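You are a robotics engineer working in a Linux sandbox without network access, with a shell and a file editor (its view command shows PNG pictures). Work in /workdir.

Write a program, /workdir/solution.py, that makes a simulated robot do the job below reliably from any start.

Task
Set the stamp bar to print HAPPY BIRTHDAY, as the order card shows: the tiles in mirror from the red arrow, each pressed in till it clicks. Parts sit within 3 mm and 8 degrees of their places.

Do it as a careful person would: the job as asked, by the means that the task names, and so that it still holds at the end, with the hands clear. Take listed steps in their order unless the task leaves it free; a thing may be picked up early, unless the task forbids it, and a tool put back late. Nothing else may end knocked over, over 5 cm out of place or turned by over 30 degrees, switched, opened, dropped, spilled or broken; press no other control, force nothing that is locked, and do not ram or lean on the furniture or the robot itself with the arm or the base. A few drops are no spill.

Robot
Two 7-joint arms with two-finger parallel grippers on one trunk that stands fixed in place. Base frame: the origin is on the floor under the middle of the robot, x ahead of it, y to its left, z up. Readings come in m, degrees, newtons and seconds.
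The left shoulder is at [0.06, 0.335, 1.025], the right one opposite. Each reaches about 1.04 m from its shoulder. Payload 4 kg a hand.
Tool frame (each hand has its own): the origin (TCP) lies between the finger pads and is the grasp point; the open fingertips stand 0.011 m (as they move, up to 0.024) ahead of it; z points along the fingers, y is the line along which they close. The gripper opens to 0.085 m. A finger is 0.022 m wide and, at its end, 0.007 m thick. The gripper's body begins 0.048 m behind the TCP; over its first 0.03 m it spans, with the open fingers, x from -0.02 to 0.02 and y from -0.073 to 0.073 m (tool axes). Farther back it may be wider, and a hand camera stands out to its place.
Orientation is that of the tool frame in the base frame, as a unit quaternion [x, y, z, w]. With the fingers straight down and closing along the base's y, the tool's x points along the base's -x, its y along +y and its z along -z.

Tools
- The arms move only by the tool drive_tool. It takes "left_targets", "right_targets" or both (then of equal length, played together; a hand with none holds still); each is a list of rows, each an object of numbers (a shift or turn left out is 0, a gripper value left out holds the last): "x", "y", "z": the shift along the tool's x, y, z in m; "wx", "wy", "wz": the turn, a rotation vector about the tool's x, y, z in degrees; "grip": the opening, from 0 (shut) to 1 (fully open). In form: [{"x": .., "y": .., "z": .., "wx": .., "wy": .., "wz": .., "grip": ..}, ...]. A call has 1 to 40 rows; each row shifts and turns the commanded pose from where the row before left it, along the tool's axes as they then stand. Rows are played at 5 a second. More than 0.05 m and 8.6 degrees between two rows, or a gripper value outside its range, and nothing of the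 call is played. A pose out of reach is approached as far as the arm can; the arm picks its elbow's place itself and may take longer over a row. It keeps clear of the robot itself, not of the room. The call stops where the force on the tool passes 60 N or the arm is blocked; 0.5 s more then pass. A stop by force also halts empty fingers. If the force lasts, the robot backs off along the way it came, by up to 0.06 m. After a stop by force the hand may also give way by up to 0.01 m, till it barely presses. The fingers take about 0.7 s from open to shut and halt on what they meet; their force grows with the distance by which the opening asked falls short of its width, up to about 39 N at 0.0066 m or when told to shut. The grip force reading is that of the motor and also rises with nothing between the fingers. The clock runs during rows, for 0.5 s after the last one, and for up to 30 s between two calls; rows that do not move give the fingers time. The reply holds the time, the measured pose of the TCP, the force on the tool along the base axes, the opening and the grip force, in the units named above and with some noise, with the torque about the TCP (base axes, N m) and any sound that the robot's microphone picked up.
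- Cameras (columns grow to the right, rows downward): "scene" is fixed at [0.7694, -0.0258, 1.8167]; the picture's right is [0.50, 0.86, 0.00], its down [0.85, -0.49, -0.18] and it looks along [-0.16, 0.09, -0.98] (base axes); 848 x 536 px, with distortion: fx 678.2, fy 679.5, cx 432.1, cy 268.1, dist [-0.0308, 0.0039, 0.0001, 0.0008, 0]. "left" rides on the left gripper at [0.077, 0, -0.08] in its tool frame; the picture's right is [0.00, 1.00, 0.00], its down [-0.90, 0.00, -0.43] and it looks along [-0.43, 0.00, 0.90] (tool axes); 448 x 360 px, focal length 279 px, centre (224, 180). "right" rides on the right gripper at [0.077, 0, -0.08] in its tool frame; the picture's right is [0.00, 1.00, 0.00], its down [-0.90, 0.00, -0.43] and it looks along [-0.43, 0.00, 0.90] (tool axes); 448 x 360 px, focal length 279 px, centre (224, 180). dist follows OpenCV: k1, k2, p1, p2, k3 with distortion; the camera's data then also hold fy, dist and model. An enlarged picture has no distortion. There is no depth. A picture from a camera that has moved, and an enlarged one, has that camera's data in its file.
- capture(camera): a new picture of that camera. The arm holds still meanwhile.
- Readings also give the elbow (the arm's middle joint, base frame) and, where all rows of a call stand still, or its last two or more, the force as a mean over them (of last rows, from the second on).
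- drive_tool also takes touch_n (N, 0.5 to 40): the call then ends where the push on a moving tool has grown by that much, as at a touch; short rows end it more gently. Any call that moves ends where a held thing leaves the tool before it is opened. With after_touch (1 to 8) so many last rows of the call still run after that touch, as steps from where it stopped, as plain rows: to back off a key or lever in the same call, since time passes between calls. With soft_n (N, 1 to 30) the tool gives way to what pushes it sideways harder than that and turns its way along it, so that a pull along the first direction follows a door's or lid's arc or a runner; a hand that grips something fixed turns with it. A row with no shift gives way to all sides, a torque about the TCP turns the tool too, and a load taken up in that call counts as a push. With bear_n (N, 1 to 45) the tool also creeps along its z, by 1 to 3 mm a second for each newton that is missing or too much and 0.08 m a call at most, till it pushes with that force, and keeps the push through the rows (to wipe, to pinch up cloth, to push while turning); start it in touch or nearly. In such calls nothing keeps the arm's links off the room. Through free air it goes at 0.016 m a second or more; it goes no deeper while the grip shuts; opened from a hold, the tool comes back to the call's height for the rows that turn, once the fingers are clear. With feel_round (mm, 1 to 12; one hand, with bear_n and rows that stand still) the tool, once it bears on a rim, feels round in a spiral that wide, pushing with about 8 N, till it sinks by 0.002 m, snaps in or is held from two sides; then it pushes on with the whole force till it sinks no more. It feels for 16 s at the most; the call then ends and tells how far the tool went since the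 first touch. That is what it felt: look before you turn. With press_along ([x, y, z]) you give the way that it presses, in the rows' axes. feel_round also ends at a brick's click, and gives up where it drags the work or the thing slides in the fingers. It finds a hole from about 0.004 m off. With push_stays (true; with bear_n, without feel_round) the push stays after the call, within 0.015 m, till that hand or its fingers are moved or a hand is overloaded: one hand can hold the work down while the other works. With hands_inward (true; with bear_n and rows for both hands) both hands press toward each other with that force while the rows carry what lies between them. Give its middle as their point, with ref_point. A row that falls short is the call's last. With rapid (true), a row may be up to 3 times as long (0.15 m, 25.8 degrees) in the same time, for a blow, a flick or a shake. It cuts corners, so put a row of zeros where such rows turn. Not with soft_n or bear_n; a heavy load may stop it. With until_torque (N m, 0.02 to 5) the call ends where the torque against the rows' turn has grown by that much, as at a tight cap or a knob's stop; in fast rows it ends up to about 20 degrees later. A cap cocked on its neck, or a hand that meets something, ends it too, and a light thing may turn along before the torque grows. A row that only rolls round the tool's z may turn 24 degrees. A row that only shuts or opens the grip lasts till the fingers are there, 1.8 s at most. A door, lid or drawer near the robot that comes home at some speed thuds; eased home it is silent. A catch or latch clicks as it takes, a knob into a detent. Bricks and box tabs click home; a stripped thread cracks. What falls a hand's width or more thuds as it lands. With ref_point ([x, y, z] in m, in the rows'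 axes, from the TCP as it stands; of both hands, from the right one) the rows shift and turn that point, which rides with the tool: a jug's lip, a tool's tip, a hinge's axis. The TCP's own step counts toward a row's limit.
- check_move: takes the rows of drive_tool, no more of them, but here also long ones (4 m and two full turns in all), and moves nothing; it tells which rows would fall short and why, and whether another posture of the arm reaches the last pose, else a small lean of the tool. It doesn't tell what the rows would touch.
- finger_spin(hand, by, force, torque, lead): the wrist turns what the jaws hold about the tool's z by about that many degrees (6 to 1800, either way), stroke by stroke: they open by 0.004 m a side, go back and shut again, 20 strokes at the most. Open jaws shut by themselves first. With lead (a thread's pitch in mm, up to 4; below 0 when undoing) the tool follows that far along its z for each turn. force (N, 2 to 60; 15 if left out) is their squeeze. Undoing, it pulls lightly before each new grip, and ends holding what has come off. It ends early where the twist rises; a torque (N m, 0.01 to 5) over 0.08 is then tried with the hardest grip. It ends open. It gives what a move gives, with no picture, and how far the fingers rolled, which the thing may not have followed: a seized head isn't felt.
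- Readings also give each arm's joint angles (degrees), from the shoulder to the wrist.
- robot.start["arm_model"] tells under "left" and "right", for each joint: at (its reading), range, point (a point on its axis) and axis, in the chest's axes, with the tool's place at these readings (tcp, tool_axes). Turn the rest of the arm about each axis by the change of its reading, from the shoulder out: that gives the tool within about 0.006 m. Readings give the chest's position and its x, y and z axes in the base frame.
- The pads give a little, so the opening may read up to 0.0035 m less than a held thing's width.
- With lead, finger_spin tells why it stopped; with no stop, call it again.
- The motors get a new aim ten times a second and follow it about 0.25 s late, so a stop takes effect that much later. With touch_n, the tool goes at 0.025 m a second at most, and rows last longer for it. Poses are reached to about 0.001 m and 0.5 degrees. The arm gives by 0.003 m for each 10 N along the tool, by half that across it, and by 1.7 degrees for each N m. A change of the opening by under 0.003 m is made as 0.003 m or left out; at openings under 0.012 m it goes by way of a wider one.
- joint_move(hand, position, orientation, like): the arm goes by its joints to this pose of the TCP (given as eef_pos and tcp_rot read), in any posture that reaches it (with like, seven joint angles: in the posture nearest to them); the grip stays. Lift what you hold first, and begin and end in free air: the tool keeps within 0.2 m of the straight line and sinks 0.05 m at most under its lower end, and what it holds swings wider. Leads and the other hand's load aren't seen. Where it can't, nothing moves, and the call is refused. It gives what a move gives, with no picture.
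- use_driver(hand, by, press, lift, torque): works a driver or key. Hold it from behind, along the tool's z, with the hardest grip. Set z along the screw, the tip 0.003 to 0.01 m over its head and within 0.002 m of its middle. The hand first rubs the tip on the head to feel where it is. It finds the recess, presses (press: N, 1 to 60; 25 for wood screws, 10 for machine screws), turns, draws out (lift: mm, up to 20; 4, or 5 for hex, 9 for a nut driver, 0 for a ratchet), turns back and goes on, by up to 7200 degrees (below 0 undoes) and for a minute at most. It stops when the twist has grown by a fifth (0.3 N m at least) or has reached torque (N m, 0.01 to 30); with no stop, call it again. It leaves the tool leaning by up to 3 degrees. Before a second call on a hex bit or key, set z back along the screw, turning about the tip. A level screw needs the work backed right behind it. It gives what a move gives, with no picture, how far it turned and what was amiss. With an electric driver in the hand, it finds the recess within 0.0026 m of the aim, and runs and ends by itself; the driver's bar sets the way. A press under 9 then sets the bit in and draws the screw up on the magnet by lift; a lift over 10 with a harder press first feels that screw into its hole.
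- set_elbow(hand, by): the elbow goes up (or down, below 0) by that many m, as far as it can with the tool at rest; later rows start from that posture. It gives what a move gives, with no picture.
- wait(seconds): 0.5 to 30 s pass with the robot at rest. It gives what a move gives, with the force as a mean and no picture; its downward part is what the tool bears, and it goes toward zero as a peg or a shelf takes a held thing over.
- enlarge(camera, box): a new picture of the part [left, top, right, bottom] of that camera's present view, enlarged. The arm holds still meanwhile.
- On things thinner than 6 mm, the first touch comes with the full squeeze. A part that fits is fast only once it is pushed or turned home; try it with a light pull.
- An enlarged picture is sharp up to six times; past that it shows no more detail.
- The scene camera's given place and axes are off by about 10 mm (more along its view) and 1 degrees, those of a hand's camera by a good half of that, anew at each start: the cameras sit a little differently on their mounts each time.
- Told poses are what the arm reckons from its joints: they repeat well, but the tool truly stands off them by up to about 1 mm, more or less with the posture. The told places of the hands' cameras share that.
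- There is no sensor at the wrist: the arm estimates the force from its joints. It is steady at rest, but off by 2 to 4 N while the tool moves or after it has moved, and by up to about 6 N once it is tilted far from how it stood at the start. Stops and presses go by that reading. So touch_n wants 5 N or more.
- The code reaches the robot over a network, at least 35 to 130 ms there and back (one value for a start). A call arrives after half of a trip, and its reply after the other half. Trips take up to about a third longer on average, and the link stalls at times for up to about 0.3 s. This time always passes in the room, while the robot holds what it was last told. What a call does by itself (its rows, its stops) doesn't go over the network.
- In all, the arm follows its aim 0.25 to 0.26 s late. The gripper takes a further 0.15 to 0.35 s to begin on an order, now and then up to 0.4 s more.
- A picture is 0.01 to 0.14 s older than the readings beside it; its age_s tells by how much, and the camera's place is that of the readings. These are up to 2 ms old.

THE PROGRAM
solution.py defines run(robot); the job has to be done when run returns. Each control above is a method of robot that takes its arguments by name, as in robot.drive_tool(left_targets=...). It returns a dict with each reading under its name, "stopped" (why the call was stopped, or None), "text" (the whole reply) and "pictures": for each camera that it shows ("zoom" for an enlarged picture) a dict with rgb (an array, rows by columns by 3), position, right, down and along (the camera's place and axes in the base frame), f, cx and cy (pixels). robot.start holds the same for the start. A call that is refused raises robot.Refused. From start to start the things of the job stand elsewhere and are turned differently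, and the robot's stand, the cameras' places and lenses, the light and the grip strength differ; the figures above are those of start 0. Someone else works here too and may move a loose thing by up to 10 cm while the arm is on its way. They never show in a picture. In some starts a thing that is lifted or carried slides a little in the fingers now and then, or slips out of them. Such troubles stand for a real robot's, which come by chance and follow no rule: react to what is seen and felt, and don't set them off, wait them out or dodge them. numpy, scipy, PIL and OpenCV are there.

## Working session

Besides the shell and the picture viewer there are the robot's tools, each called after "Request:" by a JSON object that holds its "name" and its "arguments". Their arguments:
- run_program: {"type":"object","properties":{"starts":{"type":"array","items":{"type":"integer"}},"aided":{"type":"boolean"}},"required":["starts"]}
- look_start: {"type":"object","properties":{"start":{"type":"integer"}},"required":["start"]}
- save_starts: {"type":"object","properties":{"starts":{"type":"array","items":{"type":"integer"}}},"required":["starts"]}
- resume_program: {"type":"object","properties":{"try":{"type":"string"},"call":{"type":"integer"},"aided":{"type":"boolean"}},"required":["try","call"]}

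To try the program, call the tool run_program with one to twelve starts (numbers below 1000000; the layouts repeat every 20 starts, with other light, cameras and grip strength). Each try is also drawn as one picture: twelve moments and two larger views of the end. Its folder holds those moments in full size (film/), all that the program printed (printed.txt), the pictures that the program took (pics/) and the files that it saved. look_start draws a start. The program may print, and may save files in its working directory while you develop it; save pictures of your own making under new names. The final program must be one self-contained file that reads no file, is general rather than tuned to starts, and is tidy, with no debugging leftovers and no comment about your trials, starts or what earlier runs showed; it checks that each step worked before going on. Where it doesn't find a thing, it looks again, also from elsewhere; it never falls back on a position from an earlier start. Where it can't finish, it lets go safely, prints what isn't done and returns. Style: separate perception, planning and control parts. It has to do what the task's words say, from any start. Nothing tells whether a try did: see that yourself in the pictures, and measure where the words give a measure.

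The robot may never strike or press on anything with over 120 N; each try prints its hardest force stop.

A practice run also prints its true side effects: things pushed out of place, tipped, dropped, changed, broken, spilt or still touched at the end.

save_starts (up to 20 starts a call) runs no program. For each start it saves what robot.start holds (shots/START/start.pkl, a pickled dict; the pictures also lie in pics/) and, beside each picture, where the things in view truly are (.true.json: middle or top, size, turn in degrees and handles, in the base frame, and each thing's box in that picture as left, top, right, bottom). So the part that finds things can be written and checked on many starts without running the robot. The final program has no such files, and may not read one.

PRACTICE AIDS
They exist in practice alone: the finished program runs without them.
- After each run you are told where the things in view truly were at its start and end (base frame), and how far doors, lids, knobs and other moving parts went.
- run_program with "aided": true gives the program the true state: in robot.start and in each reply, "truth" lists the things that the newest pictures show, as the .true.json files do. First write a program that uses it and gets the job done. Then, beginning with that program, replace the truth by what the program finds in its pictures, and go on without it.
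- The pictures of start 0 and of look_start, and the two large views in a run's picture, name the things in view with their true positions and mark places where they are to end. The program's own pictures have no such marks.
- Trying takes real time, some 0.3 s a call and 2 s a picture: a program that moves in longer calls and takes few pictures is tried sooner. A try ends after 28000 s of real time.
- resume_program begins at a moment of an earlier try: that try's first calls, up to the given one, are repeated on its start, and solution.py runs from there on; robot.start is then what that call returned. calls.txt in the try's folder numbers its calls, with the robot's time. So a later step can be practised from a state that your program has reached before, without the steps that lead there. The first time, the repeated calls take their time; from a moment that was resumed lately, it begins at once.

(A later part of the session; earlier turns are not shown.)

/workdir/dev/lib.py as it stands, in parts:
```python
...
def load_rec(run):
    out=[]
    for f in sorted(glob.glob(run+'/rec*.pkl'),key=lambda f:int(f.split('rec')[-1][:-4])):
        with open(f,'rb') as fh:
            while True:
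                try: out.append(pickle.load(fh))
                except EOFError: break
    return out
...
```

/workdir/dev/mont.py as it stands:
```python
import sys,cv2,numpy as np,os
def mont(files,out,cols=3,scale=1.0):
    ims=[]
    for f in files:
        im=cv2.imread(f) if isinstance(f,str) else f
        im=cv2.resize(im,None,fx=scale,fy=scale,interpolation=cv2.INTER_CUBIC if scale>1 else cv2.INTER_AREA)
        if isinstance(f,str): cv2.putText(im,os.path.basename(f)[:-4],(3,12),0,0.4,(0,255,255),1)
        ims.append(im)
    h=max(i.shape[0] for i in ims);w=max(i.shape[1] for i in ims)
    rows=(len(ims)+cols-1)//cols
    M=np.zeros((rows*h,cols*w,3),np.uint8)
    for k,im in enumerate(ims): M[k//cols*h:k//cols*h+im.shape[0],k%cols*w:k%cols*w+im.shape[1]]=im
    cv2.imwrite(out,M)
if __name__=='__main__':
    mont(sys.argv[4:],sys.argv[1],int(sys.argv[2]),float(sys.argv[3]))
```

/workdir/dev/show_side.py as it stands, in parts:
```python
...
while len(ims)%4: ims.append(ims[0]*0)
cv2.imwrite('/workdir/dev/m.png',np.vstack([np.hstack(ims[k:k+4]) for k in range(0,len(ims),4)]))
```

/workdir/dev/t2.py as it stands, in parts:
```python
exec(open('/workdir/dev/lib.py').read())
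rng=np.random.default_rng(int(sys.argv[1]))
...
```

```bash
cd /workdir; cat src/12_tiles.py
```

```text
# =============================================================================
# Perception: tiles
# =============================================================================

GLYPH_STEP, GLYPH_HALF = 0.1 * MM, 16.0 * MM
RESTING_SLACK = (0.03, 0.03, 0.3 * MM, 0.01, 0.01, 0.5)            # along and about the base's axes
GLARE = 0.08 * MM                              # a tile looks this much larger all round


@functools.cache
def glyph_field(letter):
    """Distance from the letter's strokes (below 0 within them) on a grid over the tile's face."""
    ticks = np.arange(-GLYPH_HALF, GLYPH_HALF + GLYPH_STEP / 2, GLYPH_STEP)
    grid = np.stack(np.meshgrid(ticks, ticks), axis=-1)
    distance = np.full(grid.shape[:2], np.inf)
    for line in GLYPHS[letter]:
        nodes = np.reshape(line, (-1, 2)) * MM
        for a, b in zip(nodes, nodes[1:]):
            share = np.clip((grid - a) @ (b - a) / ((b - a) @ (b - a)), 0.0, 1.0)
            distance = np.minimum(distance, np.linalg.norm(grid - a - share[..., None] * (b - a), axis=-1))
    return (distance - STROKE_RADIUS).astype(np.float32)


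def glyph_distance(letter, points):
    field_ = glyph_field(letter)
    index = np.clip(np.round((points[..., :2] + GLYPH_HALF) / GLYPH_STEP).astype(int), 0, len(field_) - 1)
    return field_[index[..., 1], index[..., 0]]


def relief_clearance(letter, points, eye):
    """How far the rays from the eye through the points pass from the raised letter."""
    ray = eye - points
    ray = ray / np.where(np.abs(ray[:, 2:]) < 1e-4, 1e-4, ray[:, 2:])
    heights = np.linspace(0.0, TILE_RELIEF[1, 2], 4)
    return glyph_distance(letter, points[:, None] + ray[:, None] * (heights - points[:, 2:])[..., None]).min(axis=1)


@functools.cache
def glyph_outline(letter):
    """Points on the sides of the letter's strokes, with the ways along and out of them."""
    points, along = [], []
    for line in GLYPHS[letter]:
        nodes = np.reshape(line, (-1, 2)) * MM
        for a, b in zip(nodes, nodes[1:]):
            way = np.append(unit(b - a), 0.0)
            count = max(2, round(np.linalg.norm(b - a) / MM))
            for share, side in itertools.product((np.arange(count) + 0.5) / count, (-1, 1)):
                points.append(np.append(a + share * (b - a), 0.0))
                along.append(side * way)
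            points += [np.append(a, 0.0), np.append(b, 0.0)]
            along += [np.cross(way, Z), np.cross(Z, way)]
    outward = np.cross(along, Z)
    points = np.array(points) + STROKE_RADIUS * outward
    keep = glyph_distance(letter, points + 0.8 * MM * outward) > 0.68 * MM
    return points[keep], np.array(along)[keep], outward[keep]


def glyph_edges(letter, eye):
    """Where the raised letter stands out against the tile's face."""
    points, along, outward = glyph_outline(letter)
    wall_seen = np.sum((eye - points) * outward, axis=1) > 0
    points = points + np.where(wall_seen, 0.0, TILE_RELIEF[1, 2])[:, None] * Z
    beside = points + 0.7 * MM * outward
    behind = beside - (eye - beside) * (beside[:, 2:] / max(eye[2], 1e-4))
    keep = (relief_clearance(letter, beside, eye) > 0.3 * MM) & (unit(eye)[2] > 0.3)
    keep &= (np.abs(behind[:, :2]) < TILE_BODY[1, :2]).all(axis=1)
    return Edges.seen_from(eye, points, along, outward, DARK_INSIDE).only(keep)


def box_edge_samples(box, spacing):
    """Points on the axes of a box's rounded edges, with the way along and the two faces that meet there."""
    core, axes, rows = grown(box, -EDGE_RADIUS), np.eye(3), []
    for i, a, b in itertools.product(range(3), (0, 1), (0, 1)):
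        j, k = (i + 1) % 3, (i + 2) % 3
        count = max(3, round((core[1, i] - core[0, i]) / spacing))
        for s in np.linspace(core[0, i] + 0.8 * MM, core[1, i] - 0.8 * MM, count):
            point = s * axes[i] + core[a, j] * axes[j] + core[b, k] * axes[k]
            rows.append([point, axes[i], (2 * a - 1) * axes[j], (2 * b - 1) * axes[k]])
    return np.array(rows)


@functools.cache
def block_samples(spacing):
    foot = box_edge_samples(TILE_FOOT, spacing)
    foot = foot[np.maximum(foot[:, 2, 2], foot[:, 3, 2]) < 0.5]
    return box_edge_samples(TILE_BODY, spacing), foot


def block_edges(eye, spacing=1.2 * MM):
    """The visible edges of a tile's body and foot."""
    parts = []
    for samples, other in zip(block_samples(spacing), (TILE_FOOT, TILE_BODY)):
        points, along, first, second = samples.transpose(1, 0, 2)
        sight = unit(eye - points)
        facing = np.stack([np.sum(sight * first, axis=1), np.sum(sight * second, axis=1)])
        kind = np.where(facing.min(axis=0) > 0, CREASE, OUTLINE)
        edges = Edges.seen_from(eye, points, along, first + second, kind)
        way_out = np.where(kind[:, None] == CREASE, unit(first + second), edges.across)
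        edges.points = points + (EDGE_RADIUS + GLARE) * way_out
        keep = (facing.max(axis=0) > 0) & ((kind == OUTLINE) | (facing.min(axis=0) > 0.12))
        keep &= ~hidden_by(other, edges.points, eye)
        parts.append(edges.only(keep))
    return Edges.joined(parts)


def tile_model(letter):
    """Edge model of a tile; with no letter, of its body and foot alone."""
    def model(eye):
        block = block_edges(eye)
        if letter is None or unit(eye)[2] < 0.3:
            return block.only(~hidden_by(TILE_RELIEF, block.points, eye))
        block = block.only((relief_clearance(letter, block.points, eye) > 0.5 * MM) | (block.points[:, 2] < -2 * MM))
        return Edges.joined([block, glyph_edges(letter, eye)])
    return model


@functools.cache
def face_samples():
    """Points on the tile's faces, away from their edges, with the faces' normals."""
    points, normals = [], []
    for box, i, side in itertools.product((TILE_BODY, TILE_FOOT), range(3), (0, 1)):
        ticks = [np.linspace(lo + 1.5 * MM, hi - 1.5 * MM, round((hi - lo) / (2.5 * MM))) for lo, hi in box.T]
        ticks[i] = [box[side, i]]
        face = list(itertools.product(*ticks))
        points += face
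        normals += [(2 * side - 1) * np.eye(3)[i]] * len(face)
    points, normals = np.array(points), np.array(normals)
    outside = np.minimum(*(box_distance(b, points + 0.5 * MM * normals) for b in (TILE_BODY, TILE_FOOT))) > 0
    return points[outside], normals[outside]


def colours_at(view, pose, points):
    """The colours at those of a thing's points that the view shows, and which they are."""
    world = carry(pose, points)
    pixels = view.project(world)
    shown = view.shows(pixels) & view.unblocked(world)
    return (view.sample(pixels[shown]) if shown.any() else np.zeros((0, 3))), shown


def bare_faces(eye, facing):
    """The points, with their normals, on the faces that face the eye so well and that nothing of the tile hides."""
    points, normals = face_samples()
    seen = np.sum(unit(eye - points) * normals, axis=1) > facing
    for box in (TILE_BODY, TILE_FOOT, grown(TILE_RELIEF, 0.5 * MM)):
        seen &= ~hidden_by(box, points + 0.1 * MM * normals, eye)
    return points[seen], normals[seen]


def pink_share(views, pose):
    """Share of the tile's bare faces that look an even pale pink (or are burnt out white)."""
    votes = []
    for view in views:
        points, normals = bare_faces(carry(inverse(pose), view.eye), 0.2)
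        colour, shown = colours_at(view, pose, points)
        for face in (colour[normals[shown, axis] != 0] for axis in range(3)):
            if len(face):
                red, _ = view.tints(face)
                votes += list(view.pale_pink(face) & (red < np.median(red) + 0.17))
    return np.mean(votes) if votes else 0.0


def relief_redness(views, pose):
    """How much redder than the body the raised letter is; None if no view shows it."""
    grid = np.array(list(itertools.product(np.linspace(-6.5, 6.5, 9), np.linspace(-9.5, 9.5, 11), [1.2]))) * MM
    values = []
    for view in views:
        seen = ~hidden_by(grown(TILE_BODY, 0.5 * MM), grid, carry(inverse(pose), view.eye))
        colour, _ = colours_at(view, pose, grid[seen])
        if len(colour) > 40:
            values.append(np.percentile(view.pinkness(colour), 85))
    return max(values) if values else None


def read_letter(views, pose):
    """The letter on a tile at this pose: (letter, pose turned to suit it, likeness, lead over the next)."""
    grid = np.array(list(itertools.product(np.linspace(-8.8, 8.8, 30), np.linspace(-12, 12, 40), [0.0]))) * MM
    half_turn = np.array([-1.0, -1.0, 1.0])
    likeness, weight = {}, 0.0
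    for view in views:
        eye = carry(inverse(pose), view.eye)
        colour, shown = colours_at(view, pose, grid)
        if unit(eye)[2] < 0.4 or shown.mean() < 0.8:
            continue
        redness = view.tints(colour)[0]
        redness = np.minimum(redness, np.percentile(redness, 85))
        weight += unit(eye)[2] ** 2
        for letter, turned in itertools.product(GLYPHS, (False, True)):
            if not (turned and letter in HALF_TURN_ALIKE):
                flip = half_turn if turned else 1.0
                ink = np.clip(0.5 - relief_clearance(letter, grid[shown] * flip, eye * flip) / MM, 0.0, 1.0)
                score = unit(ink - ink.mean()) @ unit(redness - redness.mean())
                likeness[letter, turned] = likeness.get((letter, turned), 0.0) + score * unit(eye)[2] ** 2
    if not likeness:
        return None, pose, 0.0, 0.0
    first, second = sorted(likeness, key=likeness.get, reverse=True)[:2]
    pose = pose @ pose_of(axes=about(Z, 180.0 * first[1]))
    return first[0], pose, likeness[first] / weight, (likeness[first] - likeness[second]) / weight


@dataclass(eq=False)
class Tile:
    pose: np.ndarray
    letter: str = None          # None while its face has not been read
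    quality: float = 0.0
    checked: bool = False       # seen from two places, close up

    @property
    def middle(self):
        return carry(self.pose, TILE_MIDDLE)

    @property
    def tilt(self):
        return angle_between(self.pose[:3, 2], Z)

    @property
    def lowest(self):
        return lowest_point(self.pose)

    @property
    def sure(self):
        return self.checked or self.quality > 0.9

    def touches(self, points):
        """Which of the points may lie on this tile."""
        local = carry(inverse(self.pose), points)
        return np.minimum(box_distance(TILE_BODY, local), box_distance(TILE_FOOT, local)) < 14 * MM


TILE_CORNERS = np.vstack([corners(box) for box in (TILE_BODY, TILE_FOOT, TILE_RELIEF)])


def lowest_point(pose):
    return carry(pose, TILE_CORNERS)[:, 2].min()


def jogs(view, pose):
    """The pose and some near it, in case a fit has caught on a wrong edge."""
    ray, pivot = pose[:3, 3] - view.eye, pose_of(TILE_MIDDLE)
    turns = [pose_of(axes=about(axis, turn)) for axis in (X, Y) for turn in (-12.0, 12.0)]
    return [shifted(pose, share * ray) for share in (0.0, 0.05, -0.05)] + [pose @ pivot @ t @ inverse(pivot) for t in turns]


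def lettered_tile(views, pose, letter, **limits):
    """The tile near a pose that shows this letter, or None."""
    best = None
    for start in jogs(views[-1], pose):
        pose, found = fit_pose(views, tile_model(letter), start, (2.0, 1.4, 1.0, 0.7), **limits)
        read, turned, likeness, lead = read_letter(views, pose)
        outline, strokes = (support(found, pose, [kind])[0] for kind in (OUTLINE, DARK_INSIDE))
        quality = 0.2 + (likeness + strokes + outline + 0.3 * support(found, pose, [CREASE], 0.6 * MM)[0]) / 3.3
        if (read == letter and gap_between(turned, pose)[1] < 90 and likeness > 0.8 and lead > 0.02 and strokes > 0.55
                and outline > 0.25 and pink_share(views, pose) > 0.75 and not (best and best.quality > quality)):
            best = Tile(pose, letter, quality)
            if outline > 0.55:
                break
    return best


def settle_tile(views, pose, letter, reaches=(2.5, 1.6, 1.0, 0.7), **limits):
    """Fits a tile from a rough pose, reads it and rates the fit; None if it is no tile.

    Where the views do not show its face, it keeps the letter given.
    """
    pose, found = fit_pose(views, tile_model(letter), pose, reaches, **limits)
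    if (pink := pink_share(views, pose)) < 0.6:
        return None
    read, turned, likeness, _ = read_letter(views, pose)
    if read is not None:
        if likeness < 0.55:
            return None
        if tile := lettered_tile(views, turned, read, **limits):
            return tile
        letter = None
    outline, count = support(found, pose, [OUTLINE])
    redness = relief_redness(views, pose)
    quality = (2.0 * outline + 0.5 * support(found, pose, [CREASE], 0.6 * MM)[0] + pink) / 3.5
    good = count > 45 and quality > 0.72 and pink > 0.9 and (redness is None or redness > 0.25)
    return Tile(pose, letter, quality) if good else None


def spread_of(points):
    """Middle of a plane point set, and the matrix that stretches a round set to its shape."""
    values, vectors = np.linalg.eigh(np.cov(points.T))
    return points.mean(axis=0), vectors @ np.diag(np.sqrt(np.maximum(values, 1e-12))) @ vectors.T


def signature(points):
    """Rings-by-sectors histogram of a point set that has been made round."""
    radius, angle = np.linalg.norm(points, axis=1), np.arctan2(points[:, 1], points[:, 0])
    counts = np.histogram2d(radius, angle, (10, 72), ((0.0, 3.0), (-np.pi, np.pi)))[0]
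    counts = ndimage.gaussian_filter(counts, (0.6, 1.8), mode=("constant", "wrap"))
    counts = counts / np.sqrt(np.arange(10) + 1.0)[:, None]
    counts -= 0.7 * counts.mean(axis=1, keepdims=True)
    return counts / np.linalg.norm(counts)


@functools.cache
def glyph_signature(letter):
    rows, columns = np.nonzero(glyph_field(letter)[::2, ::2] < 0.3 * MM)
    points = np.column_stack([columns, rows]) * 2 * GLYPH_STEP - GLYPH_HALF
    middle, shape = spread_of(points)
    return middle, shape, np.fft.rfft(signature((points - middle) @ np.linalg.inv(shape)))


def letter_guesses(view, pixels, z):
    """Rough (letter, pose) pairs for a red blob that may be a letter at about height z."""
    spot = view.at_height(pixels.mean(axis=0), z)
    sight = unit(view.eye - spot)
    facing = rotation(unit(np.cross(Z, sight)) * np.radians(angle_between(Z, sight)))
    rays = view.at_height(pixels, z) - view.eye
    points = ((rays * ((spot - view.eye) @ sight / (rays @ sight))[:, None] + view.eye - spot) @ facing)[:, :2]
    middle, shape = spread_of(points)
    seen = np.fft.rfft(signature((points - middle) @ np.linalg.inv(shape)))
    ranked = []
    for letter in GLYPHS:
        _, own_shape, own = glyph_signature(letter)
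        likeness = np.fft.irfft(seen * np.conj(own)).sum(axis=0)
        for sector in np.nonzero((likeness >= np.roll(likeness, 1)) & (likeness > np.roll(likeness, -1)))[0]:
            warp = shape @ about(Z, 5.0 * sector)[:2, :2] @ np.linalg.inv(own_shape)
            large, small = np.linalg.svd(warp)[1]
            if likeness[sector] > 0.6 and 0.85 < large < 1.25 and small > 0.4:
                ranked.append((likeness[sector], letter, warp))
    for _, letter, warp in sorted(ranked, key=lambda entry: -entry[0])[:2]:
        u, (large, small), vt = np.linalg.svd(warp)
        lean = np.sqrt(1.0 - (small / large) ** 2) * vt[1]
        columns = [np.vstack([warp / large, sign * lean]) for sign in (1.0, -1.0)]
        options = [facing @ np.column_stack([c[:, 0], c[:, 1], np.cross(c[:, 0], c[:, 1])]) for c in columns]
        options.sort(key=lambda axes: -axes[2, 2])
        level = about(Z, np.degrees(np.arctan2(*(options[0][1::-1, 0] + options[0][:2, 1] * [-1, 1]))))
        for axes in [level] * bool(options[0][2, 2] > 0.8) + options:
            yield letter, pose_of(spot - axes @ np.append(glyph_signature(letter)[0], MM), axes)


def tiles_by_letter(view, z):
    """Tiles whose letter shows in the view; z is roughly the height of the letters."""
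    pink = view.pinkness(view.colour).astype(np.float32)
    tiles, tried = [], []
    for level in (0.3, 0.2, 0.45):
        count, labels, stats, middles = cv2.connectedComponentsWithStats((pink > level).astype(np.uint8))
        for k in range(1, count):
            spot = view.at_height(middles[k], z)
            per_mm = view.f * MM / np.linalg.norm(spot - view.eye)
            area = stats[k, cv2.CC_STAT_AREA] / per_mm ** 2
            whole = view.shows(np.array([stats[k, :2], stats[k, :2] + stats[k, 2:4] - 1])).all()
            known = any(np.linalg.norm(view.project(t.pose[:3, 3]) - middles[k]) < 10 * per_mm for t in tiles)
            again = any(np.linalg.norm(spot - s) < 0.6 * MM and 0.7 < area / a < 1.4 for s, a in tried)
            if known or again or not whole or not 30 < area < 300 or stats[k, 2:4].max() > 32 * per_mm:
                continue
            tried.append((spot, area))
            pixels = np.argwhere(labels == k)[:, ::-1]
            best = None
            for letter, pose in letter_guesses(view, pixels, z):
                tile = settle_tile([view], pose, letter)
                if tile and tile.letter and read_letter([view], tile.pose)[0] and not (best and best.quality > tile.quality):
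                    best = tile
                if best and best.quality > 1.08:
                    break
            tiles += [best] if best else []
    return tiles


@functools.cache
def resting_axes():
    """For each way that a tile can lean, its axes all round; a half turn of the letter makes no difference."""
    level = [[about(Z, yaw) @ about(X, flip) for yaw in range(0, 180, 12)] for flip in (0, 180)]
    leans = [about(Y, 90), about(X, 90), about(X, 52), about(Y, 62), about(X, 25), about(Y, 28)]
    return level + [[about(Z, yaw) @ lean for yaw in range(0, 360, 12)] for lean in leans]


class ShapeFinder:
    """Rates the places in a view by how well a tile's outline and bare faces fit there."""
    PAD, WAYS = 48, 12

    def __init__(self, view, table_z, known):
        self.view, self.table_z = view, table_z
        self.shrink = min(1.0, np.linalg.norm(view.at_height(view.size / 2.0, table_z) - view.eye) / (view.f * MM))
        small = cv2.resize(view.colour, None, fx=self.shrink, fy=self.shrink, interpolation=cv2.INTER_AREA)
        pink = view.pinkness(small)
        pale = view.pale_pink(small).astype(np.float32)
        tinted = ((pink > 0.04) & (small[..., 1] > 25)).astype(np.float32)
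        for tile in known:
            hull = cv2.convexHull(np.round(view.project(carry(tile.pose, TILE_CORNERS)) * self.shrink).astype(np.int32))
            for mask in (pale, tinted):
                cv2.fillConvexPoly(mask, hull, 0.0)
        self.room = (cv2.blur(pale, (13, 13)) > 0.5) & (cv2.blur(tinted, (31, 31)) > 0.02)
        channels = np.dstack([np.log(small[..., 1] + 25.0), 2.0 * np.clip(pink, 0.0, 0.15)]).astype(np.float32)
        dx, dy = cv2.Sobel(channels, -1, 1, 0) / 8.0, cv2.Sobel(channels, -1, 0, 1) / 8.0
        strongest = (dx ** 2 + dy ** 2).argmax(axis=2)[..., None]
        dx, dy = np.take_along_axis(dx, strongest, 2)[..., 0], np.take_along_axis(dy, strongest, 2)[..., 0]
        size, way = np.hypot(dx, dy), np.arctan2(dy, dx)
        edged = size / (size + 0.03)
        layers = [(edged * np.cos(way - np.pi * k / self.WAYS) ** 12).astype(np.float32) for k in range(self.WAYS)]
        self.layers = [np.pad(0.5 * (layer + cv2.dilate(layer, np.ones((3, 3)))), self.PAD) for layer in layers]
        self.bare = np.pad(pale * (1.0 - edged), self.PAD)

    def resting_at(self, pixel, axes):
        """The pose with these axes in which a tile rests on the table with its middle at that pixel."""
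        pose = pose_of(self.view.at_height(pixel, self.table_z + 0.011) - axes @ TILE_MIDDLE, axes)
        return grounded(self.view, pose, self.table_z)

    def scores(self, pixel, axes):
        """How well a tile with these axes fits at each cell, if it looks as it would at that pixel."""
        view, pose, (height, width) = self.view, self.resting_at(pixel, axes), self.room.shape

        def total(layers, points):
            shifts = np.clip(np.round((view.project(points) - pixel) * self.shrink).astype(int), -self.PAD, self.PAD)
            return sum(layer[v:v + height, u:u + width] for layer, (u, v) in zip(layers, shifts + self.PAD))

        eye = carry(inverse(pose), view.eye)
        edges, faces = block_edges(eye, 3.5 * MM).moved(pose), carry(pose, bare_faces(eye, 0.4)[0][::5])
        normals = view.project(edges.points + MM * edges.across) - view.project(edges.points)
        ways = np.round(np.arctan2(normals[:, 1], normals[:, 0]) * self.WAYS / np.pi).astype(int) % self.WAYS
        outline = edges.kind == OUTLINE
        fit = total([self.layers[k] for k in ways[outline]], edges.points[outline]) / (outline.sum() + 4.0)
        return fit * np.sqrt((total(itertools.repeat(self.bare), faces) + 1.0) / (len(faces) + 2.0)) * self.room

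    def best_of(self, scores):
        _, score, _, cell = cv2.minMaxLoc(scores)
        return score, (np.array(cell) + 0.5) / self.shrink - 0.5

    def around(self, pixel, radius):
        rows, columns = np.indices(self.room.shape)
        return np.hypot(columns - pixel[0] * self.shrink, rows - pixel[1] * self.shrink) < radius

    def places(self):
        """The few pixels at which a tile is likeliest to lie."""
        scores = np.max([self.scores(self.view.size / 2.0, axes) for ways in resting_axes()[1:5] for axes in ways], axis=0)
        least = max(0.2, 0.75 * scores.max())
        for _ in range(3):
            score, pixel = self.best_of(scores)
            if score > least:
                yield pixel
            scores *= ~self.around(pixel, 20.0)

    def guesses(self, pixel):
        """The likeliest poses of a tile near that pixel."""
        near, ranked = self.around(pixel, 9.0), []
        for ways in resting_axes():
            fits = [(*self.best_of(self.scores(pixel, axes) * near), axes) for axes in ways]
            ranked += [fit for k, fit in enumerate(fits) if fit[0] >= max(fits[k - 1][0], fits[(k + 1) % len(fits)][0])]
        return [self.resting_at(place, axes) for _, place, axes in sorted(ranked, key=lambda fit: -fit[0])[:10]]


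def grounded(view, pose, z):
    """The tile's pose, moved along the line of sight until it rests at that height."""
    ray = pose[:3, 3] - view.eye
    return shifted(pose, ray * (z - lowest_point(pose)) / ray[2])


def tiles_by_shape(view, table_z, known):
    """Tiles whose letter does not show well, found by their body and foot."""
    def rested(pose, reaches):
        pose, found = fit_pose([view], tile_model(None), pose, reaches, RESTING_SLACK, pose[:3, :3].T)
        return support(found, pose, [OUTLINE], 0.6 * MM)[0] * pink_share([view], pose), pose

    finder, tiles = ShapeFinder(view, table_z, known), []
    for pixel in finder.places() if finder.room.any() else ():
        fits = sorted((rested(pose, (3.0, 2.2, 1.5)) for pose in finder.guesses(pixel)), key=lambda fit: -fit[0])
        fits += [rested(grounded(view, pose @ pose_of(2.0 * MM * way), table_z), (1.5, 1.2))
                 for _, pose in fits[:2] for way in (Y, -Y, Z, -Z)]
        for _, pose in sorted(fits, key=lambda fit: -fit[0])[:5]:
            if tile := settle_tile([view], pose, None, (1.5, 1.0, 0.7)):
                if not tile.letter and -0.015 < tile.lowest - table_z < 0.0:
                    tile.pose = grounded(view, tile.pose, table_z)
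                tiles.append(tile)
                if tile.quality > 0.95:
                    break
    return tiles


def distinct(tiles):
    """The best of each group of sightings that are of one tile."""
    kept = []
    for tile in sorted(tiles, key=lambda t: -t.quality):
        if all(np.linalg.norm(tile.middle - other.middle) > 0.015 for other in kept):
            kept.append(tile)
    return kept


def tiles_in(view, table_z):
    """The tiles in an enlarged view. The card's printed letters are left out: they lie too low."""
    def standing(tiles):
        return [t for t in tiles if -0.006 < t.lowest - table_z < 0.045]

    tiles = standing(tiles_by_letter(view, table_z + 0.021))
    return distinct(tiles + standing(tiles_by_shape(view, table_z, tiles)))


def triangulated(views, guesses, table_z):
    """The tiles that two views agree on, from guesses at them. The first view's place may be slightly off."""
    tiles = []
    for guess in guesses:
        model = tile_model(guess.letter)
        pose, _ = fit_pose(views, model, guess.pose, (4.0, 2.5, 1.6))
        first, last = (fit_pose([v], model, pose, (1.6, 1.0), slack=(0.2 * MM,) * 3 + (0.003,) * 3)[0] for v in views)
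        disagreement = np.clip(last[:3, 3] - first[:3, 3], -1.5 * MM, 1.5 * MM)
        tile = settle_tile([views[0].moved(disagreement), views[1]], last, guess.letter, (1.6, 1.0, 0.7))
        if tile and tile.lowest > table_z - 0.005:
            tile.checked = True
            tiles.append(tile)
    return distinct(tiles)


def height_in_slot(view, seat, letter):
    """How far a tile stands over its seat; None if the view does not show that letter there."""
    pose, found = fit_pose([view], tile_model(letter), seat, (2.5, 1.6, 1.0, 0.7),
                           slack=(0.03 * MM, 0.03 * MM, 0.01, 0.003, 0.003, 0.02))
    share, count = support(found, pose, [DARK_INSIDE], 0.6 * MM)
    return carry(inverse(seat), pose[:3, 3])[2] if share > 0.6 and count > 20 else None


def centred(tool):
    """A tool's pose in a tile's frame, once the shut pads have squared the tile and drawn it to their middle."""
    closing = np.round(tool[:3, 1])
    return pose_of(tool[:3, 3] * (1.0 - np.abs(closing)), rotation(np.cross(tool[:3, 1], closing)) @ tool[:3, :3])


def grasp_seen(view, tool, expected, letter):
    """The tool's pose in the frame of the tile that it holds, or None if the view shows no such tile.

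    One view tells little of distance, so the tile is taken to sit as expected unless it has clearly slid.
    """
    def fitted(shift_x, shift_z, turn, play, twist):
        pivot = pose_of(0.8 * FINGERTIP * Z)
        slide = pivot @ pose_of([shift_x * MM, 0.0, shift_z * MM], about(Y, turn)) @ inverse(pivot)
        slack = np.abs(expected[:3, :3]) @ [[play, 0.002], [0.2 * MM, twist], [play, 0.002]]
        pose, found = fit_pose([view], tile_model(letter), tool @ slide @ inverse(expected), (3.0, 2.0, 1.2, 0.8, 0.8),
                               slack=slack.T.ravel())
        share, count = support(found, pose, [OUTLINE, CREASE, DARK_INSIDE])
        return inverse(pose) @ tool, share * (count > 40 and pink_share([view], pose) > 0.7)

    view.blockers = []
    seen, share = fitted(0, 0, 0, 0.25 * MM, 0.008)
    if share < 0.68 or gap_between(inverse(seen), inverse(expected))[0] > 1.2 * MM:
        slides = [(0, 0, 0), (0, 4, 0), (0, -4, 0), (3, 2, 0), (-3, -2, 0), (0, 8, 0),
                  *itertools.product((0,), (0, 4), (12, -12, 25, -25, 40, -40))]
        other, rival = max((fitted(*slide, 1.5 * MM, 0.1) for slide in slides), key=lambda entry: entry[1])
        seen, share = (other, rival) if rival > share + 0.06 else (seen, share)
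    return seen if share > 0.5 else None


def pink_spots(view, table_z):
    """Places on the table that look pink in a wide view and are worth a closer look."""
    colour = cv2.GaussianBlur(view.colour, (0, 0), 1.0)
    pink = view.pinkness(colour)
    red, blue = view.tints(colour)
    cloth = cv2.morphologyEx(((pink > 0.2) & (blue > 0.2)).astype(np.uint8), cv2.MORPH_OPEN, np.ones((9, 9)))
    wood = ((blue < -0.12) & (red > 0.05) & (pink < 0.0) & (colour[..., 1] > 50)).astype(np.uint8)
    other = cv2.dilate(cloth | cv2.morphologyEx(wood, cv2.MORPH_OPEN, np.ones((2, 2))), np.ones((9, 9)))
    grey = np.log(colour[..., 1] + 20.0)
    edged = cv2.morphologyEx(grey, cv2.MORPH_GRADIENT, np.ones((15, 15))) > 0.35
    strength = (pink * (colour[..., 1] + 8.0) * (1 - other) * edged * clear_of_fingers()).astype(np.float32)
    pixels = np.argwhere((strength >= cv2.dilate(strength, np.ones((9, 9)))) & (strength > 6.5))[:, ::-1]
    spots = view.at_height(pixels[view.shows(pixels, 12.0)], table_z + 0.018)
    within = ((spots[:, :2] > WORK_AREA[0]) & (spots[:, :2] < WORK_AREA[1])).all(axis=1)
    return spots[within & (np.linalg.norm(spots - view.eye, axis=1) < 0.62)]
```

```bash
cd /workdir; sed -n 1,125p src/10_views.py; cat src/14_table.py | sed -n 1,115p
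```

```text
# =============================================================================
# Perception: pictures and edge fitting
# =============================================================================

@dataclass
class Camera:
    """What has been learnt about one hand camera."""
    mount: np.ndarray = field(default_factory=lambda: np.eye(4))    # true pose in the told one
    cast: np.ndarray = field(default_factory=lambda: np.zeros(2))   # log red/green, blue/green of grey

    def learn_cast(self, views):
        colour = np.concatenate([cv2.blur(v.rgb, (5, 5))[:220:4, ::4].reshape(-1, 3) for v in views])
        logs = np.log(colour + 12.0)
        tint = logs[:, [0, 2]] - logs[:, [1]]
        grey = (np.abs(tint) < 0.15).all(axis=1) & (colour.max(axis=1) < 245) & (colour[:, 1] > 90)
        if grey.sum() > 50:
            self.cast = np.median(tint[grey], axis=0)


class View:
    """One undistorted picture and the place it was taken from."""

    def __init__(self, picture, camera):
        axes = np.column_stack([picture["right"], picture["down"], picture["along"]])
        self.told = pose_of(picture["position"], Rotation.from_matrix(axes).as_matrix())
        self.camera = camera
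        self.rgb = np.asarray(picture["rgb"])
        self.f = float(picture["f"])
        self.centre = np.array([picture["cx"], picture["cy"]]) - 0.5
        self.size = np.array(self.rgb.shape[1::-1])
        self.blockers = []                     # (pose, box) of things known to be in the way

    @property
    def pose(self):
        return self.told @ self.camera.mount

    @property
    def eye(self):
        return self.pose[:3, 3]

    def moved(self, shift):
        other = copy.copy(self)
        other.told = shifted(self.told, shift)
        return other

    def hide_tile(self, pose):
        self.blockers += [(pose, grown(box, MM)) for box in (TILE_BODY, TILE_FOOT, TILE_RELIEF)]

    def colour(self):
        return cv2.GaussianBlur(self.rgb.astype(np.float32), (0, 0), 0.9)

    def tints(self, colour):
        """Log red/green and blue/green of colours, free of the camera's cast."""
        logs, unburnt = np.log(colour + 12.0), np.clip((255.0 - colour[..., 1]) / 55.0, 0.0, 1.0)
        return (logs[..., 0] - logs[..., 1] - float(self.camera.cast[0]) * unburnt,
                logs[..., 2] - logs[..., 1] - float(self.camera.cast[1]) * unburnt)

    def pinkness(self, colour):
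        """Above 0 for pink and red; 0 or less for grey, wood, blue and green."""
        red, blue = self.tints(colour)
        return np.minimum(np.minimum(red, red + 1.5 * blue), 2.0 * red - 1.2 * blue)

    def pale_pink(self, colour):
        """Whether colours may be a tile's body: in any light, next to wood, or burnt out."""
        red, blue = self.tints(colour)
        return ((red > 0.015) & (red < 0.5) & (red + blue > 0.0) & (blue < red + 0.1)) | (colour.min(axis=-1) > 225)

    def project(self, points):
        local = carry(inverse(self.pose), points)
        return local[..., :2] / np.maximum(local[..., 2:], 1e-3) * self.f + self.centre

    def shows(self, pixels, border=1.0):
        return ((pixels >= border) & (pixels <= self.size - 1 - border)).all(axis=-1)

    def unblocked(self, points):
        free = np.ones(len(points), bool)
        for pose, box in self.blockers:
            back = inverse(pose)
            free &= ~hidden_by(box, carry(back, points), carry(back, self.eye))
        return free

    def at_height(self, pixels, z):
        """Where the rays through the pixels meet a level plane."""
        flat = (np.asarray(pixels, float) - self.centre) / self.f
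        rays = np.concatenate([flat, np.ones(flat.shape[:-1] + (1,))], axis=-1) @ self.pose[:3, :3].T
        return self.eye + rays * ((z - self.eye[2]) / np.minimum(rays[..., 2:], -1e-3))

    def sample(self, pixels):
        grid = np.asarray(pixels, np.float32).reshape(len(pixels), -1, 2)
        values = cv2.remap(self.colour, grid, None, cv2.INTER_LINEAR, borderMode=cv2.BORDER_REPLICATE)
        return values.reshape(pixels.shape[:-1] + (3,))

    def homography(self, plane):
        """Takes (x, y, 1) on the z = 0 plane of a pose to pixels."""
        local = inverse(self.pose) @ plane
        lens = np.array([[self.f, 0, self.centre[0]], [0, self.f, self.centre[1]], [0, 0, 1]])
        return lens @ local[:3, [0, 1, 3]]

    def flatten(self, image, plane, low, step, shape):
        """The image as it lies on a plane: columns along x, rows along y, from the point low."""
        grid = np.array([[step, 0, low[0]], [0, step, low[1]], [0, 0, 1]])
        return cv2.warpPerspective(image, self.homography(plane) @ grid, tuple(shape),
                                   flags=cv2.INTER_LINEAR | cv2.WARP_INVERSE_MAP)


@functools.cache
def clear_of_fingers():
    """The part of a wide picture that the open fingers leave free."""
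    mask = np.ones(PICTURE[::-1].astype(int), np.uint8)
    finger = np.array([[86, 216], [126, 216], [126, 280], [76, 360], [0, 360], [0, 280]])
    for outline in (finger, finger * [-1, 1] + [448, 0]):
        cv2.fillPoly(mask, [outline.astype(np.int32)], 0)
    return mask


DARK_INSIDE, OUTLINE, CREASE = range(3)


@dataclass
class Edges:
    """Points on a thing's visible edges, each with the way out across its edge."""
    points: np.ndarray
    across: np.ndarray
    kind: np.ndarray
def with_tall_things_filled_in(cloud, table_z):
    """Tall things show only in part from above, so each is taken for a full column."""
    heights = cloud[:, 2] - table_z
    low, tall, middling = cloud[heights <= 0.14], cloud[heights > 0.14], cloud[heights > 0.045, :2]
    tall = tall[cKDTree(tall[:, :2]).query_ball_point(tall[:, :2], 0.05, return_length=True) >= 20]
    if not len(tall):
        return low
    around = 0.012 * np.array([about(Z, turn)[:2, 0] for turn in range(0, 360, 60)])
    base = [middling[cKDTree(tall[:, :2]).query(middling)[0] < 0.04], (tall[:, None, :2] + around).reshape(-1, 2)]
    base = thinned(np.vstack(base), 0.012)
    levels = np.linspace(table_z + 0.02, max(np.percentile(tall[:, 2], 98) + 0.01, table_z + 0.28), 18)
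    return np.vstack([low, *(np.column_stack([base, np.full(len(base), z)]) for z in levels)])


TILE_POINTS = np.vstack([box_edge_samples(box, 3.0 * MM)[:, 0] for box in (TILE_BODY, TILE_FOOT, TILE_RELIEF)])
BAR_POINTS = np.array(list(itertools.product(np.linspace(*BAR_BOX[:, 0], 87), np.linspace(*BAR_BOX[:, 1], 7), [0.0])))


@dataclass
class Table:
    """What is known of the table and of the things on it."""
    z: float = TABLE_Z
    bar: np.ndarray = None
    filled: set = field(default_factory=set)
    tiles: list = field(default_factory=list)          # the loose ones
    cloud: np.ndarray = None                           # edge points of everything else
    phantoms: list = field(default_factory=list)       # sightings that a closer look did not bear out
    ground: list = field(default_factory=list)         # places where a tile has lain
    bad_spots: list = field(default_factory=list)      # places that would not take a tile

    def seat(self, slot):
        return self.bar @ seat_in_bar(slot)

    def inland(self, leeway=0.0):
        """The area round the bar, as (low corner, high corner), where a dropped tile has no edge to bounce over."""
        return grown(self.bar[:2, 3] + [[-0.02, -0.25], [0.12, 0.25]], leeway)

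    def turning_areas(self):
        """Where a carried tile is best turned: anywhere inland, or else over one of a few places there."""
        places = self.bar[:2, 3] + list(itertools.product((-0.02, -0.06), (0.0, 0.1, -0.1, 0.2, -0.2)))
        return [self.inland(), self.inland(0.05), *zip(places, places)]

    def set_tiles(self):
        return [Tile(self.seat(slot), TEXT[slot], checked=True) for slot in self.filled]

    def note_tile(self, tile):
        """Enters a sighting in place of the earlier ones of that tile, unless it only shows less of the same."""
        known = self.tile_at(tile.middle)
        if known and known.letter and not tile.letter and np.linalg.norm(known.middle - tile.middle) < 0.007:
            return
        if all(np.linalg.norm(tile.middle - other.middle) > 0.012 for other in self.set_tiles()):
            self.tiles = [t for t in self.tiles if np.linalg.norm(t.middle - tile.middle) > 0.015] + [tile]
            if tile.sure:
                self.cloud = self.cloud[~tile.touches(self.cloud)]
                self.ground.append(tile.middle[:2])

    def doubt(self, slot):
        """Takes the slot's tile for a loose one until it has been looked at again."""
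        self.filled.discard(slot)
        self.note_tile(Tile(self.seat(slot), TEXT[slot], 1.2))

    def adopt(self, tile, slot):
        """Takes a loose tile that sits in its slot for a set one. It shows where the bar is by now."""
        self.forget(tile)
        self.filled.add(slot)
        self.bar = shifted(self.bar, (tile.pose - self.seat(slot))[:3, 3] * [1.0, 1.0, 0.0])

    def is_news(self, tile):
        """Whether a sighting adds to what is known, and is not one that has twice proved false."""
        if known := self.tile_at(tile.middle):
            return tile.quality > known.quality and not (known.checked and known.letter)
        alike = [np.linalg.norm(tile.middle - t.middle) < 0.008 and tile.letter == t.letter for t in self.phantoms]
        return sum(alike) < 2 and all(np.linalg.norm(tile.middle - t.middle) > 0.012 for t in self.set_tiles())

    def sits_in(self, tile, slot):
        """Whether the tile stands in its slot and at most wants pressing. On the bar's top it would stand higher."""
        seat = self.seat(slot)
        offset, angle = carry(inverse(seat), tile.pose[:3, 3]), gap_between(tile.pose, seat)[1]
        if TEXT[slot] in HALF_TURN_ALIKE:
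            angle = min(angle, 180.0 - angle)
        return tile.letter == TEXT[slot] and angle < 10.0 and np.linalg.norm(offset / [9.0, 9.0, 4.5]) < MM

    def doubtful_tiles(self):
        """Loose tiles that may turn out to bear another letter than is known of them, the likeliest first."""
        known = [tile.letter for tile in self.tiles + self.set_tiles()]
        blank = [tile for tile in self.tiles if tile.letter is None]
        misread = [tile for tile in self.tiles if tile.letter and not tile.checked and (
            tile.quality < 1.0 or known.count(tile.letter) > max(TEXT.count(tile.letter), 1))]
        return sorted(blank, key=lambda tile: -tile.quality) + sorted(misread, key=lambda tile: tile.quality)

    def tile_at(self, point):
        near = [t for t in self.tiles if np.linalg.norm(t.middle - point) < 0.016]
        return min(near, key=lambda t: np.linalg.norm(t.middle - point), default=None)

    def forget(self, tile):
        self.tiles = [t for t in self.tiles if t is not tile]

    def shows_flat(self, point):
        """Whether the survey found only flat things, such as the card's print, round the point."""
        heights = self.cloud[np.linalg.norm(self.cloud[:, :2] - point[:2], axis=1) < 0.01, 2] - self.z
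        heights = heights[heights < 0.06]
        return len(heights) >= 5 and np.percentile(heights, 80) < 0.013

    def known_points(self, without=None, with_bar=True):
        """Points on the tiles and the bar."""
        tiles = [t for t in self.tiles if t.sure and t is not without] + (self.set_tiles() if with_bar else [])
        bar = carry(self.bar, BAR_POINTS if with_bar else BAR_POINTS[:0])
        return np.vstack([bar, *(carry(t.pose, TILE_POINTS) for t in tiles)])

    def unexplained(self, spots):
        """The spots that no tile with a known letter accounts for."""
        known = np.reshape([t.middle for t in self.tiles + self.set_tiles() if t.letter], (-1, 3))
        return spots[~(np.linalg.norm(spots[:, None] - known, axis=2) < 0.021).any(axis=1)]
```

```bash
cd /workdir; grep -E 'ADVANCE|examined|PRINT| plan ' runs/028_start136/log.txt | cut -c1-110 | head -42;  grep -E 'ADVANCE|examined|PRINT| plan ' runs/028_start100/log.txt | cut -c1-100 | grep -B2 PRINT
```

```text
[293] ADVANCE 0 H call 140
[468] ADVANCE 1 A call 261
[468]  plan A:1.15[0.504 0.436 0.77 ]y-12t1 side 1 cost 1.3 slot [ 1.1  0.  14.6] p10 w27 tilt 9/10 cpu 0.1
[468]  plan A:1.12[0.34  0.274 0.769]y55t4 side -1 cost 1.4 slot [ 0.   0.  14.5] p0 w27 tilt 4/0 cpu 0.2
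[480] PRINT slot 2 (A): the tile is not where it was call 269
[500] ADVANCE 1 A call 289
[500]  plan A:1.12[0.34  0.274 0.769]y55t4 side -1 cost 1.4 slot [ 0.   0.  14.5] p0 w27 tilt 4/0 cpu 0.2
[500]  plan A:1.16[0.505 0.436 0.77 ]y-12t1 side 1 cost 6.3 slot [-2.2  0.  16.9] p-20 w27 tilt 21/20 cpu 0.3
[516]  examined A:1.15[0.339 0.273 0.771]y55t1 call 297
[516]  plan A:1.15[0.339 0.273 0.771]y55t1 side -1 cost 0.4 slot [ 0.   0.  14.5] p0 w27 tilt 1/0 cpu 0.1
[539] ADVANCE 2 P call 313
[539]  plan P:1.17[ 0.349 -0.374  0.776]y-117t1 side -1 cost 2.3 slot [-3.6  0.  15. ] p-10 w27 tilt 11/10 cpu
[539]  plan P:1.10[ 0.409 -0.077  0.778]y-178t1 side -1 cost 0.5 slot [-2.5  0.  14.5] p0 w27 tilt 1/0 cpu 0.1
[552]  examined P:1.11[ 0.406 -0.075  0.773]y-177t1 call 319
[552]  plan P:1.11[ 0.406 -0.075  0.773]y-177t1 side -1 cost 0.3 slot [-2.5  0.  14.5] p0 w27 tilt 1/0 cpu 0.1
[574] ADVANCE 3 P call 335
[574]  plan P:1.17[ 0.349 -0.374  0.776]y-117t1 side -1 cost 1.9 slot [-3.6  0.  15. ] p-10 w27 tilt 11/10 cpu
[578]  examined P:1.17[ 0.345 -0.373  0.771]y-117t1 call 341
[578]  plan P:1.17[ 0.345 -0.373  0.771]y-117t1 side -1 cost 2.2 slot [-3.6  0.  15. ] p-10 w27 tilt 11/10 cpu
[598] ADVANCE 4 Y call 357
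[598]  plan Y:1.10[ 0.561 -0.082  0.77 ]y69t1 side -1 cost 1.9 slot [ 2.5  0.  16.5] p0 w27 tilt 1/0 cpu 0.2
[598]  plan Y:1.18[ 0.353 -0.261  0.772]y-113t1 side 1 cost 1.1 slot [ 2.5  0.  14.5] p0 w27 tilt 1/0 cpu 0.1
[609] PRINT slot 5 (Y): the tile is not where it was call 365
[622] ADVANCE 4 Y call 375
[622]  plan Y:1.10[ 0.561 -0.082  0.77 ]y69t1 side -1 cost 2.0 slot [ 2.5  0.  16.5] p0 w27 tilt 1/0 cpu 0.3
[622]  plan Y:1.18[ 0.352 -0.259  0.772]y-113t1 side -1 cost 1.3 slot [-3.6  0.  15. ] p-10 w27 tilt 9/10 cpu 
[627]  examined Y:1.16[ 0.351 -0.259  0.772]y-114t0 call 381
[627]  plan Y:1.16[ 0.351 -0.259  0.772]y-114t0 side -1 cost 1.3 slot [-3.6  0.  15. ] p-10 w27 tilt 10/10 cpu
[646] ADVANCE 5 * call 397
[646]  plan *:1.13[ 0.48  -0.244  0.782]y91t1 side -1 cost 0.8 slot [-2.5  0.  14.5] p0 w27 tilt 1/0 cpu 0.1
[657]  examined *:1.12[ 0.476 -0.241  0.778]y91t2 call 403
[657]  plan *:1.12[ 0.476 -0.241  0.778]y91t2 side -1 cost 0.3 slot [-2.5  0.  14.5] p0 w27 tilt 2/0 cpu 0.1
[681] ADVANCE 6 B call 422
[681]  plan B:1.12[0.402 0.079 0.776]y-158t0 side -1 cost 0.5 slot [-2.5  0.  14.5] p0 w27 tilt 0/0 cpu 0.1
[691]  examined B:1.13[0.401 0.082 0.774]y-158t1 call 428
[691]  plan B:1.13[0.401 0.082 0.774]y-158t1 side -1 cost 0.3 slot [-2.5  0.  14.5] p0 w27 tilt 1/0 cpu 0.1
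[711] ADVANCE 7 I call 444
[892] ADVANCE 8 R call 568
[892]  plan R:1.09[ 0.576 -0.374  0.772]y-176t1 side -1 cost 4.3 slot [-2.2  0.  16.9] p-20 w27 tilt 20/20 cpu
[903] PRINT slot 9 (R): the tile is not where it was call 574
[914] ADVANCE 8 R call 582
[914]  plan R:1.17[ 0.588 -0.287  0.772]y-178t1 side -1 cost 2.6 slot [-3.6  0.  15. ] p-10 w27 tilt 9/10 cpu 
[348]  plan A:1.16[0.588 0.167 0.773]y-115t1 side 1 cost 1.4 slot [ 2.5  0.  14.5] p0 w27 tilt 1/0 c
[348]  plan A:1.15[0.564 0.525 0.772]y-176t1 side 1 cost 1.1 slot [-2.5  0.  14.5] p0 w27 tilt 1/0 c
[357] PRINT slot 2 (A): the tile is not where it was call 182
--
[435] ADVANCE 3 P call 239
[435]  plan P:1.18[ 0.681 -0.308  0.774]y17t1 side -1 cost 11.1 PARK [ 0.56  -0.192] [ 1.1  0.  14.6
[442] PRINT slot 4 (P): the tile is not where it was call 245
--
[628] ADVANCE 6 B call 372
[628]  plan B:1.17[0.731 0.479 0.774]y69t1 side 1 cost 15.2 PARK [0.716 0.012] [ 2.2  0.  16.9] p20 
[643] PRINT slot 7 (B): the tile is not where it was call 380
--
[1057] ADVANCE 9 T call 629
[1057]  plan T:1.16[ 0.709 -0.042  0.771]y161t1 side 1 cost 1.8 slot [-1.3  0.  14.2] p10 w27 tilt 1
[1063] PRINT slot 10 (T): the tile is not where it was call 635
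--
[1210] ADVANCE 9 T call 723
[1210]  plan T:1.17[0.716 0.012 0.771]y120t0 side 1 cost 2.8 slot [-1.3  0.  16.2] p10 w27 tilt 10/1
[1222] PRINT slot 10 (T): the tile is not where it was call 731
--
[1647] ADVANCE 13 Y call 1011
[1647]  plan Y:1.17[ 0.721 -0.191  0.771]y149t1 side 1 cost 7.7 slot [ 3.3  0.  19.4] p30 w27 tilt 3
[1662] PRINT slot 14 (Y): the tile is not where it was call 1019
--
[1745]  examined I:1.11[0.731 0.247 0.77 ]y48t2 call 1076
[1745]  plan I:1.11[0.731 0.247 0.77 ]y48t2 side 1 cost 19.5 PARK [ 0.56  -0.012] [ 6.1  0.  19.6] p
[1745] PRINT TOO LONG
```

```bash
cd /workdir; cat > dev/t.py <<'E'
exec(open('/workdir/dev/lib.py').read())
ims=[]
for run,calls in (('028_start136',(269,365,1104)),('028_start100',(182,380,635))):
    rec=load_rec('runs/'+run)
    for n in calls:
        idx=[k for k in range(n,0,-1) if rec[k][0]=='enlarge'][:2][::-1]
        for k in idx:
            im=cv2.imdecode(rec[k][2]['pictures']['zoom']['rgb'],1)[...,::-1].copy(); cv2.putText(im,f"{run[-3:]}:{k} {rec[k][1]['camera']}",(5,20),0,.6,(0,255,255),2); ims.append(cv2.resize(im,(400,320)))
cv2.imwrite('dev/m.png',np.vstack([np.hstack(ims[i:i+4]) for i in (0,4,8)]))
E
python dev/t.py
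```

```text
(no output)
```

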